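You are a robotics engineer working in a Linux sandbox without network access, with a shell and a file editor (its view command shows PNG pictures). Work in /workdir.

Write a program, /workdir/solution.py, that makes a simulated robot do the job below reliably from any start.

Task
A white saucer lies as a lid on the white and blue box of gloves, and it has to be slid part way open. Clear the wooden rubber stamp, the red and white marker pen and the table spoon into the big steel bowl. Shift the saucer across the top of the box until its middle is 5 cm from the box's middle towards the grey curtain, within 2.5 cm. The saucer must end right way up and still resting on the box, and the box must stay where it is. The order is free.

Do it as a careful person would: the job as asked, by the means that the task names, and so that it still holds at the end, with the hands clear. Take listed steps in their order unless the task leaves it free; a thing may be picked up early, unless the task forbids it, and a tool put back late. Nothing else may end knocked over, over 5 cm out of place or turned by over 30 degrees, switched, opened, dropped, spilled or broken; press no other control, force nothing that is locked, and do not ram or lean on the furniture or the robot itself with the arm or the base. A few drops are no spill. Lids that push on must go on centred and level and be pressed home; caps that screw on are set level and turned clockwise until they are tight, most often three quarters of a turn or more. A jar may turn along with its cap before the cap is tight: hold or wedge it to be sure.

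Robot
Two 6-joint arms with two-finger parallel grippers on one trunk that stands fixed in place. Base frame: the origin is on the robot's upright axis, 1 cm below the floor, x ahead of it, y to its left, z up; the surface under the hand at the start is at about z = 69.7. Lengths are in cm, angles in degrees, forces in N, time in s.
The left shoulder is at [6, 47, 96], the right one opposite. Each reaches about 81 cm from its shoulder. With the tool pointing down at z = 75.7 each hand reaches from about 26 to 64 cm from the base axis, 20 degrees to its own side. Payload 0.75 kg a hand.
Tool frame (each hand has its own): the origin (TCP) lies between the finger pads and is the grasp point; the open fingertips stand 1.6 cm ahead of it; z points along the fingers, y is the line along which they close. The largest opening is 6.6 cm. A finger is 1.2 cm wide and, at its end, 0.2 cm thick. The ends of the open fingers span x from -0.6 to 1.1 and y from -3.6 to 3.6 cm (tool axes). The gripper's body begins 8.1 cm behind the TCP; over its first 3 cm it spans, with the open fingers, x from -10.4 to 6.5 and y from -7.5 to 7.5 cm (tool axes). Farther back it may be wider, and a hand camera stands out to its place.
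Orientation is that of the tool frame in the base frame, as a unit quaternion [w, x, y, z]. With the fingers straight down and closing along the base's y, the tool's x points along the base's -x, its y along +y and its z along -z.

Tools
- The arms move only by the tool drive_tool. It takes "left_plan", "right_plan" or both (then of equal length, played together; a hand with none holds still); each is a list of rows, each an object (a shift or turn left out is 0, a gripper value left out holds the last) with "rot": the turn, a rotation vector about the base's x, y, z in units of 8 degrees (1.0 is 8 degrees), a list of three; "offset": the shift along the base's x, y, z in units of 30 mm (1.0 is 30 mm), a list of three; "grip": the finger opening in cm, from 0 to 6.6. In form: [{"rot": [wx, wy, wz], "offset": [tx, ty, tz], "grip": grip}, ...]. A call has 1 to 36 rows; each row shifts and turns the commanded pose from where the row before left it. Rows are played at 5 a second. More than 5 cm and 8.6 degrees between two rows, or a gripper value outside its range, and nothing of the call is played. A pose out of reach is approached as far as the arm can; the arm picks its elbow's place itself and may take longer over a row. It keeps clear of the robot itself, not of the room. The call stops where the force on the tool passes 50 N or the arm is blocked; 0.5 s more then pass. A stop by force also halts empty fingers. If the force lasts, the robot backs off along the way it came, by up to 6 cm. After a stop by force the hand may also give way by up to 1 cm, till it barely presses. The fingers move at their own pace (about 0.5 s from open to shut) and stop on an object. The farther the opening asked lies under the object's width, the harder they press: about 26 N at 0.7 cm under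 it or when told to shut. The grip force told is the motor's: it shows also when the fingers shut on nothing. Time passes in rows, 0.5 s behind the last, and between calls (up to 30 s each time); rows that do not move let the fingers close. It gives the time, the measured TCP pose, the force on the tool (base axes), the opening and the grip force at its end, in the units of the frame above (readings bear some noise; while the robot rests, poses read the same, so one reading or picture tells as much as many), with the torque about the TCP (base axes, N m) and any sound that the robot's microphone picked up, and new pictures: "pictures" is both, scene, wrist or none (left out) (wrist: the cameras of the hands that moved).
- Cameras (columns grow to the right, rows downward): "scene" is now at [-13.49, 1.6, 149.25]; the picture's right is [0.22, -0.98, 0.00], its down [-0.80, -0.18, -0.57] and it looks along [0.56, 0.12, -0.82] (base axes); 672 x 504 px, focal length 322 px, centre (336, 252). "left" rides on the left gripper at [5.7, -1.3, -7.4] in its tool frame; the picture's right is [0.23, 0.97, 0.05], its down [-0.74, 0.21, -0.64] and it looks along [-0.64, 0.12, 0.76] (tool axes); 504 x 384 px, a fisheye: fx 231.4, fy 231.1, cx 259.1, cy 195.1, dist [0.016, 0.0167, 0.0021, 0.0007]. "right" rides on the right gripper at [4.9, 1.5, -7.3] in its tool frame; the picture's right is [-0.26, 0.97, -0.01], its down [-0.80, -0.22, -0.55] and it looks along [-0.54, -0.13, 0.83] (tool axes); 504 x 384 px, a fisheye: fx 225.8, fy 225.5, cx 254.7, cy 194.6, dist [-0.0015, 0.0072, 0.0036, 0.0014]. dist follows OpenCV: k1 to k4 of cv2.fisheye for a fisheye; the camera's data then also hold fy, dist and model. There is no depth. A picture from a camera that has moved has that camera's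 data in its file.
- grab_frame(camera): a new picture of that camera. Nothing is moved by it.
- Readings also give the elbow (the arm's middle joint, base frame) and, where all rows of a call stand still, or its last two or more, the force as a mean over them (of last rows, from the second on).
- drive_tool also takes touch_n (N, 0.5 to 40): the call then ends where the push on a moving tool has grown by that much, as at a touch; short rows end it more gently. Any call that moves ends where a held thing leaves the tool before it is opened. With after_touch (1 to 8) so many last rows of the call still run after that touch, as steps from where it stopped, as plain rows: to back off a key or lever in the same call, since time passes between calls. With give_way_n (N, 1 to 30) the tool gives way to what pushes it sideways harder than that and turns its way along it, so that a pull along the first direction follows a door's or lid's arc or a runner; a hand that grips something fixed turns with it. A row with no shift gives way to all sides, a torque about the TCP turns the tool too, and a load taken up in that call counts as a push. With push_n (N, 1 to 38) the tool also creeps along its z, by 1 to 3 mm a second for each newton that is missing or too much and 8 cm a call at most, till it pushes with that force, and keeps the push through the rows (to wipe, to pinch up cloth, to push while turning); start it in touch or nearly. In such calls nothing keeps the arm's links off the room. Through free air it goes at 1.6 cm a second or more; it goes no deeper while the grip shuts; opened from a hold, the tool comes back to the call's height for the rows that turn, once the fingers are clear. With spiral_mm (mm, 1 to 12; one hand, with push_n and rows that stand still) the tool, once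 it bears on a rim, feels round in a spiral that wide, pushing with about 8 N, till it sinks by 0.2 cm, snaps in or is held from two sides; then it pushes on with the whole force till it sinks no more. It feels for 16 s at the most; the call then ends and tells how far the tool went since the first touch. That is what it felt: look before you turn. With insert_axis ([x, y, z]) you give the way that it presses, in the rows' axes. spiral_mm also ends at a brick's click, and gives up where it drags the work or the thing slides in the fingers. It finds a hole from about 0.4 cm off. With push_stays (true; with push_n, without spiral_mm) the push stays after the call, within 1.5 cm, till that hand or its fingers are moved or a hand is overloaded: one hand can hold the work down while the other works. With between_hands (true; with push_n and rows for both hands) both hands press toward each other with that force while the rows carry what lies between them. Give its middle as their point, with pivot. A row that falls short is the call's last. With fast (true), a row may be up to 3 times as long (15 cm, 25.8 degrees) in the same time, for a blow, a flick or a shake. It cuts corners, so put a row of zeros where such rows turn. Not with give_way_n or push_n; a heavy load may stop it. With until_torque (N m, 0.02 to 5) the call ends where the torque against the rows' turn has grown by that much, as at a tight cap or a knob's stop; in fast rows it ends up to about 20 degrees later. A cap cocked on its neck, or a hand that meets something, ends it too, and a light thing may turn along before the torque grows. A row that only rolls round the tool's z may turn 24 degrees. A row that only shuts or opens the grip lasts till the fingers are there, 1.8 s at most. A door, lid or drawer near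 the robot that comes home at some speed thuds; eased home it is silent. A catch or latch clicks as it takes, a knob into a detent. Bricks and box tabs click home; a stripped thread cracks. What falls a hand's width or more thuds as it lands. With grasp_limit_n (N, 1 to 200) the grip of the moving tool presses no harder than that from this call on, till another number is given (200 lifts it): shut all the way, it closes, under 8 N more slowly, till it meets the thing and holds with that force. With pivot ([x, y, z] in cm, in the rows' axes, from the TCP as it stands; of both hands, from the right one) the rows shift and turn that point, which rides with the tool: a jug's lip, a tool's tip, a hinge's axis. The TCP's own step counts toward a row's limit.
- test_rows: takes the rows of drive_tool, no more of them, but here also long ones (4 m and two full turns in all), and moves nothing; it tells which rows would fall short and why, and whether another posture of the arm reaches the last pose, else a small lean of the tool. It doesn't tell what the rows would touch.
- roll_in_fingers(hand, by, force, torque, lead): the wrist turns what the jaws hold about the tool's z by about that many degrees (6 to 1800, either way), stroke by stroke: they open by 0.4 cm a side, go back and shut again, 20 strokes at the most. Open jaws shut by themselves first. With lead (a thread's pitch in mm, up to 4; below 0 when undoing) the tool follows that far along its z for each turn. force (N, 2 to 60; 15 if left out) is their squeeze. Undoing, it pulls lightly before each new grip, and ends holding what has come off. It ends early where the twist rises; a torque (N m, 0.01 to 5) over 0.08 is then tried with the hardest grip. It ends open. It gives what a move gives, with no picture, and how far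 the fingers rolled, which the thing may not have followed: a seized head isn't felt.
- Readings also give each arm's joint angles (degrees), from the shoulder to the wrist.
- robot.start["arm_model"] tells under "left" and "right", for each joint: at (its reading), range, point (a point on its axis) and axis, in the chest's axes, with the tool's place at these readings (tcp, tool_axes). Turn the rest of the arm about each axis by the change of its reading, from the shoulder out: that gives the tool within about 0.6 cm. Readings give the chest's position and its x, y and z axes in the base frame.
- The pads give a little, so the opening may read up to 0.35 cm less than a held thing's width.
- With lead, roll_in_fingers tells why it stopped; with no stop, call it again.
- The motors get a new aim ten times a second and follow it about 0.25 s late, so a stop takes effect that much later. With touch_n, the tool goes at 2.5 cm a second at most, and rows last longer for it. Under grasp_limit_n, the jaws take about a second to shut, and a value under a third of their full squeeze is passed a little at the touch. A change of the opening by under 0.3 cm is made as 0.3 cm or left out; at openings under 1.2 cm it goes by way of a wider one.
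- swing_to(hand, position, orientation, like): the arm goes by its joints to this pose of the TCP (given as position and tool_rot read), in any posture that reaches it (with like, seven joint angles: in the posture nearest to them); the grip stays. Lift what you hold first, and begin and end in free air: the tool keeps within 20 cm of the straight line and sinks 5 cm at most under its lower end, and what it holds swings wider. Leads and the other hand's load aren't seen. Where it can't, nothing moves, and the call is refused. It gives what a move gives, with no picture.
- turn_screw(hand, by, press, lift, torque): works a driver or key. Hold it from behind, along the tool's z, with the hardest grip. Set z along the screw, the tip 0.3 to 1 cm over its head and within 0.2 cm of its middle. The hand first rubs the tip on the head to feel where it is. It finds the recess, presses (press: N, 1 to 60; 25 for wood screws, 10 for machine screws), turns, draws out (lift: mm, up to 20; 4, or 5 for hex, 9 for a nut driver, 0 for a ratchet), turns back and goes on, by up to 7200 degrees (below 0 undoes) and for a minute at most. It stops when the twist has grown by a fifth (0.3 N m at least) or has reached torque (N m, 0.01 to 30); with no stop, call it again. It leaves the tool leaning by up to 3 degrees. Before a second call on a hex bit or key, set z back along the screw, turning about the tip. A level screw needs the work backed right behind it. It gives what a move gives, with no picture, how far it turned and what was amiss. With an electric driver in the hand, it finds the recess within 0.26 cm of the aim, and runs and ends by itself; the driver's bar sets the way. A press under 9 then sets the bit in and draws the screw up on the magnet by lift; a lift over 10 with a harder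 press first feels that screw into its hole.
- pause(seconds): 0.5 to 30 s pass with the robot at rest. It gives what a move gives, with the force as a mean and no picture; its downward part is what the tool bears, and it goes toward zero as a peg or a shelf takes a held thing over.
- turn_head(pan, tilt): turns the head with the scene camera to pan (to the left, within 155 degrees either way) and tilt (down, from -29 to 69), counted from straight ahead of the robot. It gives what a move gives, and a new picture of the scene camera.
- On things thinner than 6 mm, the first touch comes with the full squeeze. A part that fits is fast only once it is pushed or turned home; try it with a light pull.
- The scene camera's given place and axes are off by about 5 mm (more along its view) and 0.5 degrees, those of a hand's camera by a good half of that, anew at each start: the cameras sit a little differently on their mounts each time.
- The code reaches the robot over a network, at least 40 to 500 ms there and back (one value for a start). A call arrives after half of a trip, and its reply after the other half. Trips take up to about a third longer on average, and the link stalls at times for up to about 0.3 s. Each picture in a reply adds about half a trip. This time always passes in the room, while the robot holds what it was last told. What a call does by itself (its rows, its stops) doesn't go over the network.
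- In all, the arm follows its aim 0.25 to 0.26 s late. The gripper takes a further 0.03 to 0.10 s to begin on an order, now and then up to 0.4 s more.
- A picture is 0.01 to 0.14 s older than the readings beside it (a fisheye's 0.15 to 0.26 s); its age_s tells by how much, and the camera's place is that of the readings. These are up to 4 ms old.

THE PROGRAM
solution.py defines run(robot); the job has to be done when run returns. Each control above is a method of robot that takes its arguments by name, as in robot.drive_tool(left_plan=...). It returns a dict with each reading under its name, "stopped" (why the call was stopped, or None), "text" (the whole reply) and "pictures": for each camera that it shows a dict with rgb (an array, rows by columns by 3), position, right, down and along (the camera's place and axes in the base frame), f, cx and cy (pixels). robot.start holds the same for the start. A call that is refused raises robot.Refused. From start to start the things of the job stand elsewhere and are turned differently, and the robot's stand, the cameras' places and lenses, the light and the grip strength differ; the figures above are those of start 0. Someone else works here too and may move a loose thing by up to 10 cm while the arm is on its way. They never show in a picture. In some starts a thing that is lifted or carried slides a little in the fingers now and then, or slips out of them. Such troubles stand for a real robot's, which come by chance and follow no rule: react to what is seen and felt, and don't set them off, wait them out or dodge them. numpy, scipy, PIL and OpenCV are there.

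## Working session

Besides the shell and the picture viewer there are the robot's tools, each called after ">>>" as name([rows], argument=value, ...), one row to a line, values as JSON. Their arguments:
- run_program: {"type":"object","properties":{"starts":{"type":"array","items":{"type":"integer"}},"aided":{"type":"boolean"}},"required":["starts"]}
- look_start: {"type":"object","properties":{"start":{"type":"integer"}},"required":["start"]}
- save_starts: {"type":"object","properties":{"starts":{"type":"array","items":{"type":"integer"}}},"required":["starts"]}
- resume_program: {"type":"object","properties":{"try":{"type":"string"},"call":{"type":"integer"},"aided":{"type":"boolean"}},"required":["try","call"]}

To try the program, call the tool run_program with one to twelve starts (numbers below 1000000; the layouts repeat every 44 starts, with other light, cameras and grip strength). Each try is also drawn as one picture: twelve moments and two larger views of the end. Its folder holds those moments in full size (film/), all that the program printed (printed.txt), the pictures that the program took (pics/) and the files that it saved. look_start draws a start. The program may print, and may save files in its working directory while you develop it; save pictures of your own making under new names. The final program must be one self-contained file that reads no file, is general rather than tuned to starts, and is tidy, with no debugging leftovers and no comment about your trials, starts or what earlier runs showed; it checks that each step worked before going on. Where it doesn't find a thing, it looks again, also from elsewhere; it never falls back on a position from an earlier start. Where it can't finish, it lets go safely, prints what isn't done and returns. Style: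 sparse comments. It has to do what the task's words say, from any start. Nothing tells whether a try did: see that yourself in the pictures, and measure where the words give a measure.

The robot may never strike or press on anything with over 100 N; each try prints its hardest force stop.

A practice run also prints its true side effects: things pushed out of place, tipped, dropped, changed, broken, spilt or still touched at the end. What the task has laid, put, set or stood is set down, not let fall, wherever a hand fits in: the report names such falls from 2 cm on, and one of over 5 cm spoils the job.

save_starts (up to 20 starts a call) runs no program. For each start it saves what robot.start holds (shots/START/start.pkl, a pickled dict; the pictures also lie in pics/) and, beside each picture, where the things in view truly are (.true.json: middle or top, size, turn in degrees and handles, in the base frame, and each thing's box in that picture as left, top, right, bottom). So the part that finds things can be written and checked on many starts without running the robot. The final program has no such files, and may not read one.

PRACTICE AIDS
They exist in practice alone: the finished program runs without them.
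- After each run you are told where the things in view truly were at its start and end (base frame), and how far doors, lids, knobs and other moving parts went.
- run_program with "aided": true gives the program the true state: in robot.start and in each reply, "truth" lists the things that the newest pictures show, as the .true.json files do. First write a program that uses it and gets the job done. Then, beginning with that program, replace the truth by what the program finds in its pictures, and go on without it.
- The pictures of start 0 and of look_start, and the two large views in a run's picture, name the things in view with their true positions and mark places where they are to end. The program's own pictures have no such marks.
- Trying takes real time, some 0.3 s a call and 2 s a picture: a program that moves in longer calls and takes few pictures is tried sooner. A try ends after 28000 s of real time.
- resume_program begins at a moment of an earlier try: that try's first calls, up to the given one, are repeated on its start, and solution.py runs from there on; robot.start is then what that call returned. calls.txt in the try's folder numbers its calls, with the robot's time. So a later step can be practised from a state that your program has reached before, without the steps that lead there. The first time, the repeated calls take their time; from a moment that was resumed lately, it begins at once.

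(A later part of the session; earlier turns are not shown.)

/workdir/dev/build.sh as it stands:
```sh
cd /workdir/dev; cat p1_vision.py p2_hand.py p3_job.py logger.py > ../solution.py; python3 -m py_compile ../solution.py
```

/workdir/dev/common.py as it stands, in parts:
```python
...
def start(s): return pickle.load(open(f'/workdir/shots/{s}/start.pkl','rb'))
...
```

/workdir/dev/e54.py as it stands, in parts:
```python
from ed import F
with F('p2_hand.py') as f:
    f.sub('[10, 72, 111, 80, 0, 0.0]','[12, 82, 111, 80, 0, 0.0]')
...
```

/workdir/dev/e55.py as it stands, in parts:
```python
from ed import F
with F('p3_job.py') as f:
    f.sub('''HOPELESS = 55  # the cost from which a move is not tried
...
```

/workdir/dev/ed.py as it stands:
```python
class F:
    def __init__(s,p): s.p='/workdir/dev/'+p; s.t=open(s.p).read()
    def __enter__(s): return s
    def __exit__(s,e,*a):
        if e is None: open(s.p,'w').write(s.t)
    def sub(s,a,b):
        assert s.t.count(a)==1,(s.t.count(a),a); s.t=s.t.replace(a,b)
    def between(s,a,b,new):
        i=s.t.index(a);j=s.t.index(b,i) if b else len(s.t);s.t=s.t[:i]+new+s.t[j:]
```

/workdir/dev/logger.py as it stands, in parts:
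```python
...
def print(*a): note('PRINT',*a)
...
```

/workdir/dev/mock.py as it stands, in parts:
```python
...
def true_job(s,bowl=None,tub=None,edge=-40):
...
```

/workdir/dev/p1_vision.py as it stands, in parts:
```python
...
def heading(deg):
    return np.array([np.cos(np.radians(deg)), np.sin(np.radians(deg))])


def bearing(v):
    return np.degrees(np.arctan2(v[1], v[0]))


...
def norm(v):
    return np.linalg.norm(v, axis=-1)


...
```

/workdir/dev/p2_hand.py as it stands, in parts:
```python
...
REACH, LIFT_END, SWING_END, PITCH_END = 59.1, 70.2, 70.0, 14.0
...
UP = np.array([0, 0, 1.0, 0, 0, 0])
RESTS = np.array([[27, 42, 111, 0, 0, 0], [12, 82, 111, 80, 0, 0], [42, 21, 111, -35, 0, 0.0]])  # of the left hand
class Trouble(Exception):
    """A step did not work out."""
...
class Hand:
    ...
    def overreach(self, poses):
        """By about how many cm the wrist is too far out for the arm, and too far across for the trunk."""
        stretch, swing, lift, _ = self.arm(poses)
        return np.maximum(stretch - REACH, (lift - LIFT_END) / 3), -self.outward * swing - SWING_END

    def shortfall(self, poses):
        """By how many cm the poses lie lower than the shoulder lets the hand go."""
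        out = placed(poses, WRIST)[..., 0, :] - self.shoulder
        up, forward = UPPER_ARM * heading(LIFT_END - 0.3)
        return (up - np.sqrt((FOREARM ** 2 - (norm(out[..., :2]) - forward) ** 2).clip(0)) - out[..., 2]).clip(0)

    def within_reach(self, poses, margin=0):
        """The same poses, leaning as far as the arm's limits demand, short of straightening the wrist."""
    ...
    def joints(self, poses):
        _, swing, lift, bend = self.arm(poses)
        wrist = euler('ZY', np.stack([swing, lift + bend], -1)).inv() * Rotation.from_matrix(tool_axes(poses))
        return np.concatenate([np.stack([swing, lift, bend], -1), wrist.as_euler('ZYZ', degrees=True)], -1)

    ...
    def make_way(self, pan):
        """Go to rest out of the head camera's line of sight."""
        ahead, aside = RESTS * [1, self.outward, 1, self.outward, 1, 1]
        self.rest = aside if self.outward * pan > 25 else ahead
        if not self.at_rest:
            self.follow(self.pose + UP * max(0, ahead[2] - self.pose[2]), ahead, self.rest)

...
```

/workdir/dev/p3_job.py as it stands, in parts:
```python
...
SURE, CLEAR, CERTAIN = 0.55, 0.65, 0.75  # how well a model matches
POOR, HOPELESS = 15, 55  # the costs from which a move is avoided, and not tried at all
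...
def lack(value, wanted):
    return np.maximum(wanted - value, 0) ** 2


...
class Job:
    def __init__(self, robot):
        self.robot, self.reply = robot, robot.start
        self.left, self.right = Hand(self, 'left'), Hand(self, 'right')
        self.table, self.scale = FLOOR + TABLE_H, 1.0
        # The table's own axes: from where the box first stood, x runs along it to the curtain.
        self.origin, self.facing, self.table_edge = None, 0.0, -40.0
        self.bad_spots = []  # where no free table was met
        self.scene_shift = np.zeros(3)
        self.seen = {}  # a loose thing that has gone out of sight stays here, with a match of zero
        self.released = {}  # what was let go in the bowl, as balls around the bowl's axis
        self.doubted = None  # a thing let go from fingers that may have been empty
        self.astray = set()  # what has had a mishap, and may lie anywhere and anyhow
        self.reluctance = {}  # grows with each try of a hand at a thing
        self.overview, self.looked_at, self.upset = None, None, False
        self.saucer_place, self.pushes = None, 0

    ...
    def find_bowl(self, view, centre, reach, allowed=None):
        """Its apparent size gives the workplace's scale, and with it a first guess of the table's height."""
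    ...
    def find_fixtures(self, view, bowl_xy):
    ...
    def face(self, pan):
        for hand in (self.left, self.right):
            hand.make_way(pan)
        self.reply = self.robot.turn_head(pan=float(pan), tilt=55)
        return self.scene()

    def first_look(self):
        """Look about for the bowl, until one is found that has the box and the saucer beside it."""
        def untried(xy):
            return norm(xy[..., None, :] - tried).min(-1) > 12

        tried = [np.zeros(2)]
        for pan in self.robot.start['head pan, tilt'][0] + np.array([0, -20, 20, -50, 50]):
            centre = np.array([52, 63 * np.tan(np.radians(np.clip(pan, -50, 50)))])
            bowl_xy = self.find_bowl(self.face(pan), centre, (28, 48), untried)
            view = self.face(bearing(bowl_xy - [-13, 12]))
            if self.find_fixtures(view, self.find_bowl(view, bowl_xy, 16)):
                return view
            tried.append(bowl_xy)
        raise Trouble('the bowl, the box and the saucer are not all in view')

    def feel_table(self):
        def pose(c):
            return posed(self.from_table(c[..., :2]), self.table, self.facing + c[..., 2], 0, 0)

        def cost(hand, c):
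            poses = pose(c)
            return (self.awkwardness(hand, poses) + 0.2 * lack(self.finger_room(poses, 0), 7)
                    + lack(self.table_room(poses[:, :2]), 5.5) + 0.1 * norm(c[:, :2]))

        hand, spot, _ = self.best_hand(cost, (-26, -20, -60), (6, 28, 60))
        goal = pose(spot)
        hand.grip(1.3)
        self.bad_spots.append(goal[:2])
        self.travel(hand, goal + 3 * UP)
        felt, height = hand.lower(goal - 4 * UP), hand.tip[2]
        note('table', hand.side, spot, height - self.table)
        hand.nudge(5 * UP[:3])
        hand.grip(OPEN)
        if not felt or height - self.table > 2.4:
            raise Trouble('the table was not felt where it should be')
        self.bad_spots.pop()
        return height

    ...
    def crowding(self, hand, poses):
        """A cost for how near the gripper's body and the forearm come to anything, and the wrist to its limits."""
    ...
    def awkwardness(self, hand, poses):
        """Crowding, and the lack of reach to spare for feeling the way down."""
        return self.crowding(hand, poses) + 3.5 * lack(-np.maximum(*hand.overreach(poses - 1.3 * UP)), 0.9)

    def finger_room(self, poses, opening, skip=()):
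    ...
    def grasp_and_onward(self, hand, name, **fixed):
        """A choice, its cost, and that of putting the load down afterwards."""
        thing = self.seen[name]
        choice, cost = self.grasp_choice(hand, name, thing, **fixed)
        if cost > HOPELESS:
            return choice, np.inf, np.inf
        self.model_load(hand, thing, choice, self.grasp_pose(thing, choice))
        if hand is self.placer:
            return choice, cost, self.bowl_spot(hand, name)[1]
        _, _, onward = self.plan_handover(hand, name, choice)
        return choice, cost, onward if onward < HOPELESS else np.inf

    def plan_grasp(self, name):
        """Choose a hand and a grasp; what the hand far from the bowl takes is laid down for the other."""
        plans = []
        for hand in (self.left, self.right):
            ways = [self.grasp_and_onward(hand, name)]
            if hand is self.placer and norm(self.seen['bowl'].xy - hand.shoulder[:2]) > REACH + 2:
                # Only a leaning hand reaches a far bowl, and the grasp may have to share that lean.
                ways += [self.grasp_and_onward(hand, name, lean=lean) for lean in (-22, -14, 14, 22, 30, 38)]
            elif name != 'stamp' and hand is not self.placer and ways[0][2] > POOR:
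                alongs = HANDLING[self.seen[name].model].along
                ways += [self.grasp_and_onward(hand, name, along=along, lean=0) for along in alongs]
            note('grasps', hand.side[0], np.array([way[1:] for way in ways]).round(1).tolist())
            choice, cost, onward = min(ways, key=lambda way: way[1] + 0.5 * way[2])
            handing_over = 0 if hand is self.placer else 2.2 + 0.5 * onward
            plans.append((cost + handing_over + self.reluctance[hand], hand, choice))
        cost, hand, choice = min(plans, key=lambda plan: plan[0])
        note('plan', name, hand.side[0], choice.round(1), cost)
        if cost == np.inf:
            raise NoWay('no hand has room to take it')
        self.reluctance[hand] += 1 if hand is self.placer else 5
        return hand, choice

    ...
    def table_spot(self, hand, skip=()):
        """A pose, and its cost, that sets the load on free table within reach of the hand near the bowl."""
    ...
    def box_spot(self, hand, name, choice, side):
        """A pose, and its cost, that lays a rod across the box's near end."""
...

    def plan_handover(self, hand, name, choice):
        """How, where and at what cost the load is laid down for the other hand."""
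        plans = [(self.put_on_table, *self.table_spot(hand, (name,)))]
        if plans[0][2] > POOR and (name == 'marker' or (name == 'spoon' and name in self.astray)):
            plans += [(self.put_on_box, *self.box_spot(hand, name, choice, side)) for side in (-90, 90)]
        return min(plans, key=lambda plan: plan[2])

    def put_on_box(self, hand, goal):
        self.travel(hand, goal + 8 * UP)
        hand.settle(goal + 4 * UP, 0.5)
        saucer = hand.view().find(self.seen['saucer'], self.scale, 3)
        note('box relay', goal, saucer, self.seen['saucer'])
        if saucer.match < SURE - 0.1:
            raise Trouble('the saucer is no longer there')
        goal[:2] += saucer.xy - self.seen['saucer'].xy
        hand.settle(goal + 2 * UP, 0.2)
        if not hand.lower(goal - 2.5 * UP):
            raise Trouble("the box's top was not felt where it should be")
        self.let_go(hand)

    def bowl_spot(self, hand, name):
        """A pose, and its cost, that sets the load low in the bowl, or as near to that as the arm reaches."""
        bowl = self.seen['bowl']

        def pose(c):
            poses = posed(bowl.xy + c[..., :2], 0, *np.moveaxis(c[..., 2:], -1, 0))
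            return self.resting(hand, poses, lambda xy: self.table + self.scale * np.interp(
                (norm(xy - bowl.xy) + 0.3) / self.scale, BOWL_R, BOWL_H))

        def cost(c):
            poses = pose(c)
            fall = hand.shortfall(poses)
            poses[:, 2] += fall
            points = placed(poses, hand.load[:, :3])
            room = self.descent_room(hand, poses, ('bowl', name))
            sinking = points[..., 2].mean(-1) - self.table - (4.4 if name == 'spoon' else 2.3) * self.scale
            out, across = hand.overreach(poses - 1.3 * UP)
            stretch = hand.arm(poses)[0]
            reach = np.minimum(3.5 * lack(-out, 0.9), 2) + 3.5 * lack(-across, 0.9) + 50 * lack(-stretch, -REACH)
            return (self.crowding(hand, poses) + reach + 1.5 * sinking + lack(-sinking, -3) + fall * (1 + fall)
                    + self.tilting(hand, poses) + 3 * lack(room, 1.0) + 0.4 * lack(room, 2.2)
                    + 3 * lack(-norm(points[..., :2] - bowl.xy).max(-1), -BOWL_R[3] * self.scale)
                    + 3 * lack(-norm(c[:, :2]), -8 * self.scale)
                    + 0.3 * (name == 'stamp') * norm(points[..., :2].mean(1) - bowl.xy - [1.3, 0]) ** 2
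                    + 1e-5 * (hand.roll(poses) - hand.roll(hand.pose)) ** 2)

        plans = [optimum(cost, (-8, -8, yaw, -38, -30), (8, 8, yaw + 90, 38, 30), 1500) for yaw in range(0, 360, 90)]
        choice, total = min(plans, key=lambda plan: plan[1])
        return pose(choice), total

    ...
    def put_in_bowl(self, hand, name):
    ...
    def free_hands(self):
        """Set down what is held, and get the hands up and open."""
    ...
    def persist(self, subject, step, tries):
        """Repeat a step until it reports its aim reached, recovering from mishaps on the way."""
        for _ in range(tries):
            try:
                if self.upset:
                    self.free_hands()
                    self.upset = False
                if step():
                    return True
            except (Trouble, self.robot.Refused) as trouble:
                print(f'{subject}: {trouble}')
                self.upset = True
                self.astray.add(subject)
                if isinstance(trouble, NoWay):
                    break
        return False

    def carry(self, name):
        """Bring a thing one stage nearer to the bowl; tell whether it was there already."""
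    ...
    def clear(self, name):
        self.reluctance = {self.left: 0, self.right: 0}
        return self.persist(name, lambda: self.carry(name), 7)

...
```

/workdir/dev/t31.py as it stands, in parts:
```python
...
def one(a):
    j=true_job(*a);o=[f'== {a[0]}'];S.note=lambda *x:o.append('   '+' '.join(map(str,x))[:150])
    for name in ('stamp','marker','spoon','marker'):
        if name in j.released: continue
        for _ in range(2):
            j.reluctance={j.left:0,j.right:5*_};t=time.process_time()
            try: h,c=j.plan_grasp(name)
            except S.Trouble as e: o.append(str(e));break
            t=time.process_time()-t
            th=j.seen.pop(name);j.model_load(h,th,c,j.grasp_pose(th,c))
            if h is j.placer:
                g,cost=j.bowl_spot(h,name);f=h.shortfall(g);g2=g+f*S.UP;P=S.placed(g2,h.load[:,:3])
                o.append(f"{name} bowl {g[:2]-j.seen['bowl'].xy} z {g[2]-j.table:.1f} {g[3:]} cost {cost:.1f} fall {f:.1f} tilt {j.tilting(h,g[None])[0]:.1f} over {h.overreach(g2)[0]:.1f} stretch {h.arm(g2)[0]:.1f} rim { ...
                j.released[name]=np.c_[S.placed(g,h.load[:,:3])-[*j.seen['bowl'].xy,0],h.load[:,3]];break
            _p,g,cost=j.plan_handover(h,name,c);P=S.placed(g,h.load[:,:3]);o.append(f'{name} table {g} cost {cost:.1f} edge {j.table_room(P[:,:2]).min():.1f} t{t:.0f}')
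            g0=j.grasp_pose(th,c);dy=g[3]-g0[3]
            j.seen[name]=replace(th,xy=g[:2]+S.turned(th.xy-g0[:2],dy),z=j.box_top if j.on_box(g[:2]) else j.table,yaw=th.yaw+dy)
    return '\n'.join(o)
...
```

```bash
cd /workdir/dev; python3 - <<'E'
from ed import F
with F('p2_hand.py') as f:
    f.sub('''        ahead, aside = RESTS * [1, self.outward, 1, self.outward, 1, 1]
        self.rest = aside if self.outward * pan > 25 else ahead
''','''        ahead, outward, inward = RESTS * [1, self.outward, 1, self.outward, 1, 1]
        self.rest = inward if self.outward * pan > 55 else outward if self.outward * pan > 25 else ahead
''')
with F('p3_job.py') as f:
    f.between("    def first_look(self):","    def feel_table(self):",'''    def first_look(self):
        """Look about for the bowl that has the box and the saucer beside it."""
        def untried(xy):
            near = norm(np.abs(xy) - self.left.shoulder[:2]) < 85
            return near & np.all([norm(xy - place) > 12 for _, place in tried], 0)

        def inspect(xy):
            centred = self.face(bearing(xy - view.position[:2]) - 10)
            return centred, self.find_fixtures(centred, self.find_bowl(centred, xy, 16))

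        tried = []
        for pan in self.robot.start['head pan, tilt'][0] + np.array([0, -20, 20, -50, 50]):
            view, way = self.face(pan), heading(pan)
            centre = view.position[:2] + (65 + 35 * abs(way[1])) * way
            bowl_xy = self.find_bowl(view, centre, 28 + 20 * np.abs(way[::-1]), untried)
            view, match = inspect(bowl_xy)
            if match > CLEAR + 0.05:
                return view
            tried.append((match, bowl_xy))
        view, match = inspect(max(tried, key=lambda trial: trial[0])[1])
        if match < CLEAR - 0.05:
            raise Trouble('the bowl, the box and the saucer are not all in view')
        return view

''')
    f.sub("self.robot.turn_head(pan=float(pan), tilt=55)","self.robot.turn_head(pan=float(np.clip(pan, -150, 150)), tilt=55)")
    f.sub('''        return self.crowding(hand, poses) + 3.5 * lack(-np.maximum(*hand.overreach(poses - 1.3 * UP)), 0.9)
''','''        spare = -np.maximum(*hand.overreach(poses - 1.3 * UP))
        return self.crowding(hand, poses) + 3.5 * lack(spare, 0.9) + 60 * hand.shortfall(poses) ** 2
''')
    f.between("        if hand is self.placer:\n            return choice, cost, self.bowl_spot","    def plan_grasp",'''        _, onward = self.plan_delivery(hand, name, choice)
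        return choice, cost, onward if onward < HOPELESS or hand is self.placer else np.inf

''')
    f.sub('''"""Choose a hand and a grasp; what the hand far from the bowl takes is laid down for the other."""''','''"""Choose a hand and a grasp, with a view to where the load can go from there."""''')
    f.between("    def plan_handover(","    def put_on_box(",'''    def plan_delivery(self, hand, name, choice):
        """A move, and its cost, that puts the load in the bowl, or lays it down for the hand nearer to the bowl."""
        def direct():
            return partial(self.put_in_bowl, hand, name), self.bowl_spot(hand, name)[1]

        def relay(put, goal, cost):
            return partial(put, hand, goal), cost

        if hand is self.placer:
            return direct()
        plans = [relay(self.put_on_table, *self.table_spot(hand, (name,)))]
        if plans[0][1] > POOR / 2 and norm(self.seen['bowl'].xy - hand.shoulder[:2]) < REACH + 13:
            plans.append(direct())
        if plans[0][1] > POOR and (name == 'marker' or (name == 'spoon' and name in self.astray)):
            plans += [relay(self.put_on_box, *self.box_spot(hand, name, choice, side)) for side in (-90, 90)]
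        return min(plans, key=lambda plan: plan[1])

''')
    f.sub('''        if hand is self.placer:
            self.put_in_bowl(hand, name)
        else:
            put_down, goal, _ = self.plan_handover(hand, name, choice)
            put_down(hand, goal)
        return False
''','''        deliver, _ = self.plan_delivery(hand, name, choice)
        deliver()
        return False
''')
    f.sub("- bowl.xy - [1.3, 0]) ** 2","- far_side) ** 2")
    f.sub('''        bowl = self.seen['bowl']

        def pose(c):''','''        bowl = self.seen['bowl']
        far_side = bowl.xy + 1.3 * heading(self.facing)

        def pose(c):''')
    f.sub("self.overview, self.looked_at, self.upset = None, None, False","self.overview, self.looked_at = None, None\n        self.upsets = 0  # mishaps since the hands were last free")
    f.sub('''            try:
                if self.upset:
                    self.free_hands()
                    self.upset = False
''','''            if self.upsets > 4:
                break
            try:
                if self.upsets:
                    self.free_hands()
                    self.upsets = 0
''')
    f.sub("self.upset = True","self.upsets += 1")
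    f.sub("return self.persist(name, lambda: self.carry(name), 7)","return self.persist(name, lambda: self.carry(name), 7) or name in self.released")
with F('t31.py') as f:
    f.sub("if h is j.placer:","dl,cost=j.plan_delivery(h,name,c)\n            if dl.func==j.put_in_bowl:")
    f.sub("_p,g,cost=j.plan_handover(h,name,c);","g=dl.args[1];")
E
grep -n "upset\b\|plan_handover" p3_job.py; awk 'length>120' p1_vision.py p2_hand.py p3_job.py
cat > t50.py <<'E'
from t31 import *
if __name__=='__main__':
    j=true_job(40,None,(51.5,-32.5));h=j.left
    for p in ([27.8,-15.7,67.3,-97.4,-10.2,40],[27.8,-11.7,64.3,-97.4,-8,30],[27.8,-11.7,66.3,-97.4,0,0],[60,-5,100,0,0,0],[65,-5,70,0,0,0]):
        q=h.within_reach(p);print(q,h.joints(q[None]))
    with Pool(2) as P: print(*P.map(one,[(40,None,(51.5,-32.5),-40),(41,(7,101),(55,108),-32)]),sep='\n')
E
timeout 560 python3 t50.py
```

```text
[ 27.8 -15.7  67.3 -97.4  -9.1  36.9] [[-69.6  76.7  51.4 -16.   14.6  41.9]]
[ 27.8 -11.7  64.3 -97.4  -8.5  31.3] [[-68.6  75.9  57.8 -13.6  14.4  41. ]]
[ 27.8 -11.7  66.3 -97.4 -11.5  30.8] [[-69.8  72.7  60.4   0.4  14.   27.3]]
[ 60.   -5.  100.    0.  -34.6  33.3] [[-43.7  72.5   0.   -0.2  59.5 -43.7]]
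[ 65.   -5.   70.    0.  -36.   31.7] [[-41.2 100.3   0.   -0.3  31.7 -41. ]]
== 40
   grasps l [[inf, inf]]
   grasps r [[2.0, 3.9]]
   plan stamp r [  0.  130.4  14.3   0.6   0. ] 6.173455499736617
stamp table [ 29.2  -5.   70.3 -95.3  -0.7 -15. ] cost 3.9 edge 8.8 t13
   grasps l [[1.6, 0.1]]
   grasps r [[0.0, 2.8]]
   plan stamp l [  0.  -92.5   0.5  13.5   0. ] 1.6330070564808326
stamp bowl [ 1.9 -0.3] z 4.5 [ 67.1 -12.3   5.3] cost 0.1 fall 0.0 tilt 0.0 over -5.5 stretch 44.7 rim 3.3 crowd 0.1 roll 113 mid 2.2 t16
   grasps l [[inf, inf]]
   grasps r [[29.5, 15.0], [inf, inf], [51.3, 13.2], [inf, inf]]
   plan marker r [  2.8 -32.1 -15.3  27.3   0. ] 39.201906980649014
marker bowl [-2.2 -3.9] z 6.6 [139.5  -6.2 -18.3] cost 15.0 fall 0.0 tilt 0.6 over -0.1 stretch 55.6 rim 1.6 crowd 2.0 roll 78 mid 7.0 t40
   grasps l [[inf, inf]]
   grasps r [[0.5, 11.1]]
   plan spoon r [ -2.5 153.2   1.1   0.    0. ] 8.266731224280258
spoon bowl [-0.3 -5.7] z 8.1 [332.3 -21.2 -11.8] cost 11.1 fall 0.0 tilt 2.9 over -1.3 stretch 54.4 rim 2.1 crowd 1.4 roll -87 mid 8.0 t15
== 41
   grasps l [[0.0, -0.1]]
   grasps r [[inf, inf]]
   plan stamp l [  0.  117.7   0.1   0.    0. ] 9.328109409431662e-05
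stamp bowl [0.1 1.2] z 5.5 [151.5  -0.2   0.1] cost -0.1 fall 0.0 tilt 0.0 over -3.3 stretch 55.8 rim 3.6 crowd 0.0 roll 63 mid 2.5 t8
   grasps l [[5.8, 3.1]]
   grasps r [[inf, inf], [inf, inf], [inf, inf], [inf, inf]]
   plan marker l [  4.3 -36.4   7.3  12.3   0. ] 5.771032763302031
marker bowl [ 7.6 -2.7] z 4.0 [ 8.3 -9.9 12.1] cost 3.1 fall 0.0 tilt 1.0 over -2.3 stretch 56.3 rim 2.0 crowd 0.9 roll -72 mid 3.3 t15
   grasps l [[0.0, 1.8]]
   grasps r [[inf, inf], [inf, inf], [inf, inf], [inf, inf]]
   plan spoon l [-2.3 15.2  0.4 -0.4  0. ] 0.01789846924487281
spoon bowl [-1.4 -3.7] z 5.0 [99.9 -3.4  8.6] cost 1.8 fall 0.0 tilt 0.4 over -4.5 stretch 54.2 rim 3.5 crowd 0.5 roll 9 mid 5.3 t13
```

```bash
cd /workdir/dev; sh build.sh; grep -n "^DROPS\|^PROP=" ../solution.py
```

```text
1594:DROPS=False
1607:PROP=False
```

>>> run_program(starts=[40,41,84,85], aided=true)

```text
start 40: the program ran to its end; ended at 462 s after 238 calls; force stops 0; side effects: none; picture: runs/038_start40/film.png
truly, at the start (base frame, cm): rubber stamp middle [51.5, -12.8, 76.4], turned 5.0 degrees; mixing bowl top [38.1, 11.8, 66.5], turned 5.0 degrees; marker pen middle [59.3, -11.4, 73.0], turned 95.0 degrees; spoon middle [43.1, -13.8, 73.0], turned -74.0 degrees; saucer middle [51.4, -12.1, 73.0], turned 5.0 degrees; box of nitrile gloves middle [51.4, -12.1, 69.1], turned 5.0 degrees; mixed cracker bag middle [46.7, -29.3, 83.6], turned -104.0 degrees; mixed cracker bag middle [50.6, -29.0, 84.1], turned -166.0 degrees; mixed cracker bag middle [50.8, -34.4, 83.6], turned -88.0 degrees; mixed cracker bag middle [45.5, -35.7, 81.5], turned -71.0 degrees; mixed cracker bag middle [52.7, -24.7, 81.6], turned -162.0 degrees; mixed cracker bag middle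 [51.2, -37.4, 84.5], turned 159.0 degrees; mixed cracker bag middle [46.0, -30.0, 78.3], turned -118.0 degrees; mixed cracker bag middle [47.8, -32.1, 79.1], turned -73.0 degrees; mixed cracker bag middle [57.3, -31.2, 86.4], turned 10.0 degrees; mixed cracker bag middle [56.2, -28.1, 82.0], turned 22.0 degrees
truly, at the end (base frame, cm): rubber stamp middle [38.5, 14.5, 70.1], turned 162.0 degrees; mixing bowl top [37.4, 11.6, 66.5], turned 7.0 degrees; marker pen middle [36.0, 12.0, 68.3], turned 118.0 degrees; spoon middle [35.4, 13.1, 70.6], turned -31.0 degrees; saucer middle [56.1, -12.4, 73.1], turned -4.0 degrees; box of nitrile gloves middle [51.5, -12.0, 69.1], turned 5.0 degrees; mixed cracker bag middle [51.2, -37.4, 84.5], turned 159.0 degrees; mixed cracker bag middle [45.5, -35.7, 81.5], turned -71.0 degrees; mixed cracker bag middle [46.7, -29.3, 83.6], turned -104.0 degrees; mixed cracker bag middle [50.8, -34.4, 83.6], turned -87.0 degrees; mixed cracker bag middle [50.6, -29.0, 84.1], turned -166.0 degrees; mixed cracker bag middle [50.2, -40.9, 80.3], turned -35.0 degrees; mixed cracker bag middle [51.5, -33.8, 81.8], turned 157.0 degrees; mixed cracker bag middle [47.8, -32.1, 79.1], turned -73.0 degrees; mixed cracker bag middle [57.3, -31.2, 86.4], turned 10.0 degrees; mixed cracker bag middle [55.6, -35.9, 83.4], turned 8.0 degrees
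truly, parts that move: sealer arm turns from -22 (shut) to 0 (open) degrees: -22 at the start, -22 to -22 on the way, -22 at the end; sealer timer dial turns from -120 (shut) to 120 (open) degrees: -85.7 at the start, -85.7 to -85.7 on the way, -85.7 at the end

start 41: the program ran to its end; ended at 360 s after 216 calls; force stops 0; side effects: none; picture: runs/038_start41/film.png
truly, at the start (base frame, cm): rubber stamp middle [32.5, 97.2, 88.3], turned 87.0 degrees; marker pen middle [32.0, 106.3, 84.4], turned 177.0 degrees; spoon middle [30.0, 87.8, 84.2], turned -9.0 degrees; saucer middle [31.6, 97.2, 84.4], turned 87.0 degrees; box of nitrile gloves middle [31.6, 97.2, 79.8], turned 87.0 degrees
truly, at the end (base frame, cm): rubber stamp middle [4.9, 97.7, 80.9], turned 131.0 degrees; spoon middle [3.0, 95.3, 81.7], turned 10.0 degrees; saucer middle [31.7, 102.5, 84.4], turned 85.0 degrees; box of nitrile gloves middle [31.6, 97.3, 79.8], turned 87.0 degrees
truly, parts that move: sealer arm turns from -22 (shut) to 0 (open) degrees: -22 at the start, -22 to -22 on the way, -22 at the end; sealer timer dial turns from -120 (shut) to 120 (open) degrees: -85.7 at the start, -85.7 to -85.7 on the way, -85.7 at the end

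start 84: the program ran to its end; ended at 452 s after 231 calls; force stops 0; side effects: none; picture: runs/038_start84/film.png
truly, at the start (base frame, cm): rubber stamp middle [51.5, -12.8, 76.4], turned 5.0 degrees; mixing bowl top [38.1, 11.8, 66.5], turned 5.0 degrees; marker pen middle [59.3, -11.4, 73.0], turned 95.0 degrees; spoon middle [43.1, -13.8, 73.0], turned -74.0 degrees; saucer middle [51.4, -12.1, 73.0], turned 5.0 degrees; box of nitrile gloves middle [51.4, -12.1, 69.1], turned 5.0 degrees; steel mixing bowl middle [38.1, 11.8, 71.9], turned 5.0 degrees; mixed cracker bag middle [46.7, -29.3, 83.6], turned -104.0 degrees; mixed cracker bag middle [50.6, -29.0, 84.1], turned -166.0 degrees; mixed cracker bag middle [50.8, -34.4, 83.6], turned -88.0 degrees; mixed cracker bag middle [52.7, -24.7, 81.6], turned -162.0 degrees; mixed cracker bag middle [45.5, -35.7, 81.5], turned -71.0 degrees; mixed cracker bag middle [51.2, -37.4, 84.5], turned 159.0 degrees; mixed cracker bag middle [46.0, -30.0, 78.3], turned -118.0 degrees; mixed cracker bag middle [57.3, -31.2, 86.4], turned 10.0 degrees; mixed cracker bag middle [47.8, -32.1, 79.1], turned -73.0 degrees
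truly, at the end (base frame, cm): rubber stamp middle [40.3, 11.8, 70.1], turned 173.0 degrees; mixing bowl top [38.1, 11.8, 66.5], turned 5.0 degrees; marker pen middle [36.7, 12.2, 68.6], turned 92.0 degrees; spoon middle [36.8, 13.7, 70.6], turned -55.0 degrees; saucer middle [56.3, -12.0, 73.1], turned 6.0 degrees; box of nitrile gloves middle [51.5, -12.0, 69.1], turned 5.0 degrees; mixed cracker bag middle [51.2, -37.4, 84.5], turned 159.0 degrees; mixed cracker bag middle [45.5, -35.7, 81.5], turned -71.0 degrees; mixed cracker bag middle [46.7, -29.3, 83.6], turned -104.0 degrees; mixed cracker bag middle [50.8, -34.4, 83.6], turned -87.0 degrees; mixed cracker bag middle [50.6, -29.0, 84.1], turned -166.0 degrees; mixed cracker bag middle [50.2, -40.9, 80.3], turned -35.0 degrees; mixed cracker bag middle [51.5, -33.8, 81.8], turned 157.0 degrees; mixed cracker bag middle [47.8, -32.1, 79.1], turned -73.0 degrees; mixed cracker bag middle [57.3, -31.2, 86.4], turned 10.0 degrees; mixed cracker bag middle [55.6, -35.9, 83.4], turned 8.0 degrees
truly, parts that move: sealer arm turns from -22 (shut) to 0 (open) degrees: -22 at the start, -22 to -22 on the way, -22 at the end; sealer timer dial turns from -120 (shut) to 120 (open) degrees: -85.7 at the start, -85.7 to -85.7 on the way, -85.7 at the end

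start 85: the program ran to its end; ended at 361 s after 210 calls; force stops 0; side effects: none; picture: runs/038_start85/film.png
truly, at the start (base frame, cm): rubber stamp middle [32.3, 97.2, 88.2], turned 87.0 degrees; marker pen middle [32.0, 106.3, 84.4], turned 177.0 degrees; spoon middle [30.0, 87.8, 84.2], turned -9.0 degrees; saucer middle [31.6, 97.2, 84.4], turned 87.0 degrees; box of nitrile gloves middle [31.6, 97.2, 79.8], turned 87.0 degrees
truly, at the end (base frame, cm): rubber stamp middle [4.6, 96.2, 80.9], turned 130.0 degrees; marker pen middle [3.9, 93.2, 79.2], turned -42.0 degrees; spoon middle [3.4, 94.0, 81.7], turned 2.0 degrees; saucer middle [31.6, 102.3, 84.4], turned 82.0 degrees; box of nitrile gloves middle [31.6, 97.5, 79.8], turned 87.0 degrees
truly, parts that move: sealer arm turns from -22 (shut) to 0 (open) degrees: -22 at the start, -22 to -22 on the way, -22 at the end; sealer timer dial turns from -120 (shut) to 120 (open) degrees: -85.7 at the start, -85.7 to -85.7 on the way, -85.7 at the end
```

```bash
cd /workdir/dev; n=$(ls ../runs | tail -1 | cut -c1-3); python3 ev.py "$n*"; grep -h " survey \| edge \| table \| shift " ../runs/${n}_start41/notes.txt ../runs/${n}_start85/notes.txt | cut -c1-250
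```

```text
== 038_start40 TRUE 0.98 66.1 | 26 plan stamp r  | 52 plan stamp l  | 97 plan marker r | 106 *saucer [0.1,0.1,0.4] t8 | 109 *saucer [0.2,0.2,0.3] t17 | 113 *saucer [-0.2,-0.1,-0.3] t10 | 115 *saucer [-0.4,-0.2,-0.4] t0 | 135 *stamp [-0.3,1.5,0.0] t0 | 135 *marker [3.4,2.5,-5.2] t17 | 136 *stamp [-0.6,0.0,0.0] t0 | 136 *bowl [-0.7,-0.2,0.0] t0 | 140 plan spoon r  | 204 *stamp [-1.0,1.9,0.0] t0 | 204 *spoon [1.0,6.2,-4.2] t32 | 209 way [5.31 0.53] | 238 way [0.04 0.86] | 238 way [0.04 0.86] | 238 way [0.04 0.86] | 238 PRINT Done.
== 038_start41 TRUE 1.13 76.3 | 24 plan stamp l  | 76 plan marker l | 114 *marker [0.1,0.5,-2.4] t17 | 121 plan spoon l  | 189 way [0.47 5.06] | 216 way [0.21 -0.28] | 216 way [0.21 -0.28] | 216 way [0.21 -0.28] | 216 PRINT Done.
== 038_start84 TRUE 0.98 66.1 | 27 plan stamp r  | 60 plan stamp l  | 102 plan marker r | 112 *saucer [0.3,0.1,0.3] t7 | 114 *saucer [0.5,0.2,0.5] t18 | 116 *saucer [0.5,0.1,0.2] t25 | 119 *marker [0.8,0.1,-0.1] t54 | 119 *saucer [1.0,0.7,0.0] t25 | 120 *saucer [-0.6,-0.4,0.1] t26 | 121 *saucer [-0.4,-0.1,-0.6] t11 | 122 *saucer [-0.3,-0.1,-0.5] t0 | 127 *marker [4.5,1.2,-9.1] t28 | 127 STOP stopped in row 3 (right hand): the held thing left the tool; the commanded pose is now the meas | 127 PRINT marker: it is not in the fingers | 135 plan spoon r  | 194 *spoon [2.2,5.3,-3.6] t29 | 199 way [3.97 -0.01] | 227 way [-0.1 0.46] | 231 way [-0.1 0.46] | 231 way [-0.1 0.46] | 231 PRINT Done.
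== 038_start85 TRUE 1.13 76.3 | 27 plan stamp l  | 70 plan marker l | 108 *marker [0.8,0.9,-1.5] t44 | 115 plan spoon l  | 181 way [-0.02 5.35] | 195 *box [0.0,0.3,0.0] t0 | 210 way [-0.09 -0.25] | 210 way [-0.09 -0.25] | 210 way [-0.09 -0.25] | 210 PRINT Done.
5 survey 1.11 76.28 <bowl 4.5,94.5 z76.3 y0 s0.81 m0.74> <box 31.0,96.3 z76.3 y87 s0.67 m0.67> <saucer 30.6,96.3 z83.3 y0 s0.83 m0.83> <tub 55.2,105.2 z76.3 y67 s0.80 m0.80>
5 edge 0.91 -31.75
18 table left [-20.74   0.27   0.17] 0.04
20 survey 1.11 76.32 <bowl 4.5,94.5 z76.3 y0 s0.81 m0.74> <box 31.1,96.3 z76.3 y87 s0.66 m0.66> <saucer 30.6,96.3 z83.3 y0 s0.83 m0.83> <tub 55.2,105.1 z76.3 y67 s0.79 m0.79>
22 shift <saucer 32.0,98.6 z83.3 y0 s0.77 m0.77> [1.34 2.26]
5 survey 1.13 77.07 <bowl 5.0,95.2 z77.1 y0 s0.83 m0.76> <box 31.4,97.4 z77.1 y91 s0.64 m0.64> <saucer 31.6,97.4 z84.2 y0 s0.85 m0.85> <tub 57.2,106.2 z77.1 y66 s0.78 m0.78>
5 edge 0.74 -32.75
21 table left [-21.75   1.08  37.46] -0.75
23 survey 1.13 76.32 <bowl 5.3,96.2 z76.3 y0 s0.82 m0.74> <box 32.0,98.3 z76.3 y90 s0.65 m0.65> <saucer 32.1,98.4 z83.4 y0 s0.82 m0.82> <tub 57.9,107.2 z76.3 y66 s0.77 m0.77>
25 shift <saucer 31.7,98.4 z83.4 y0 s0.82 m0.82> [-0.47 -0.07]
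```

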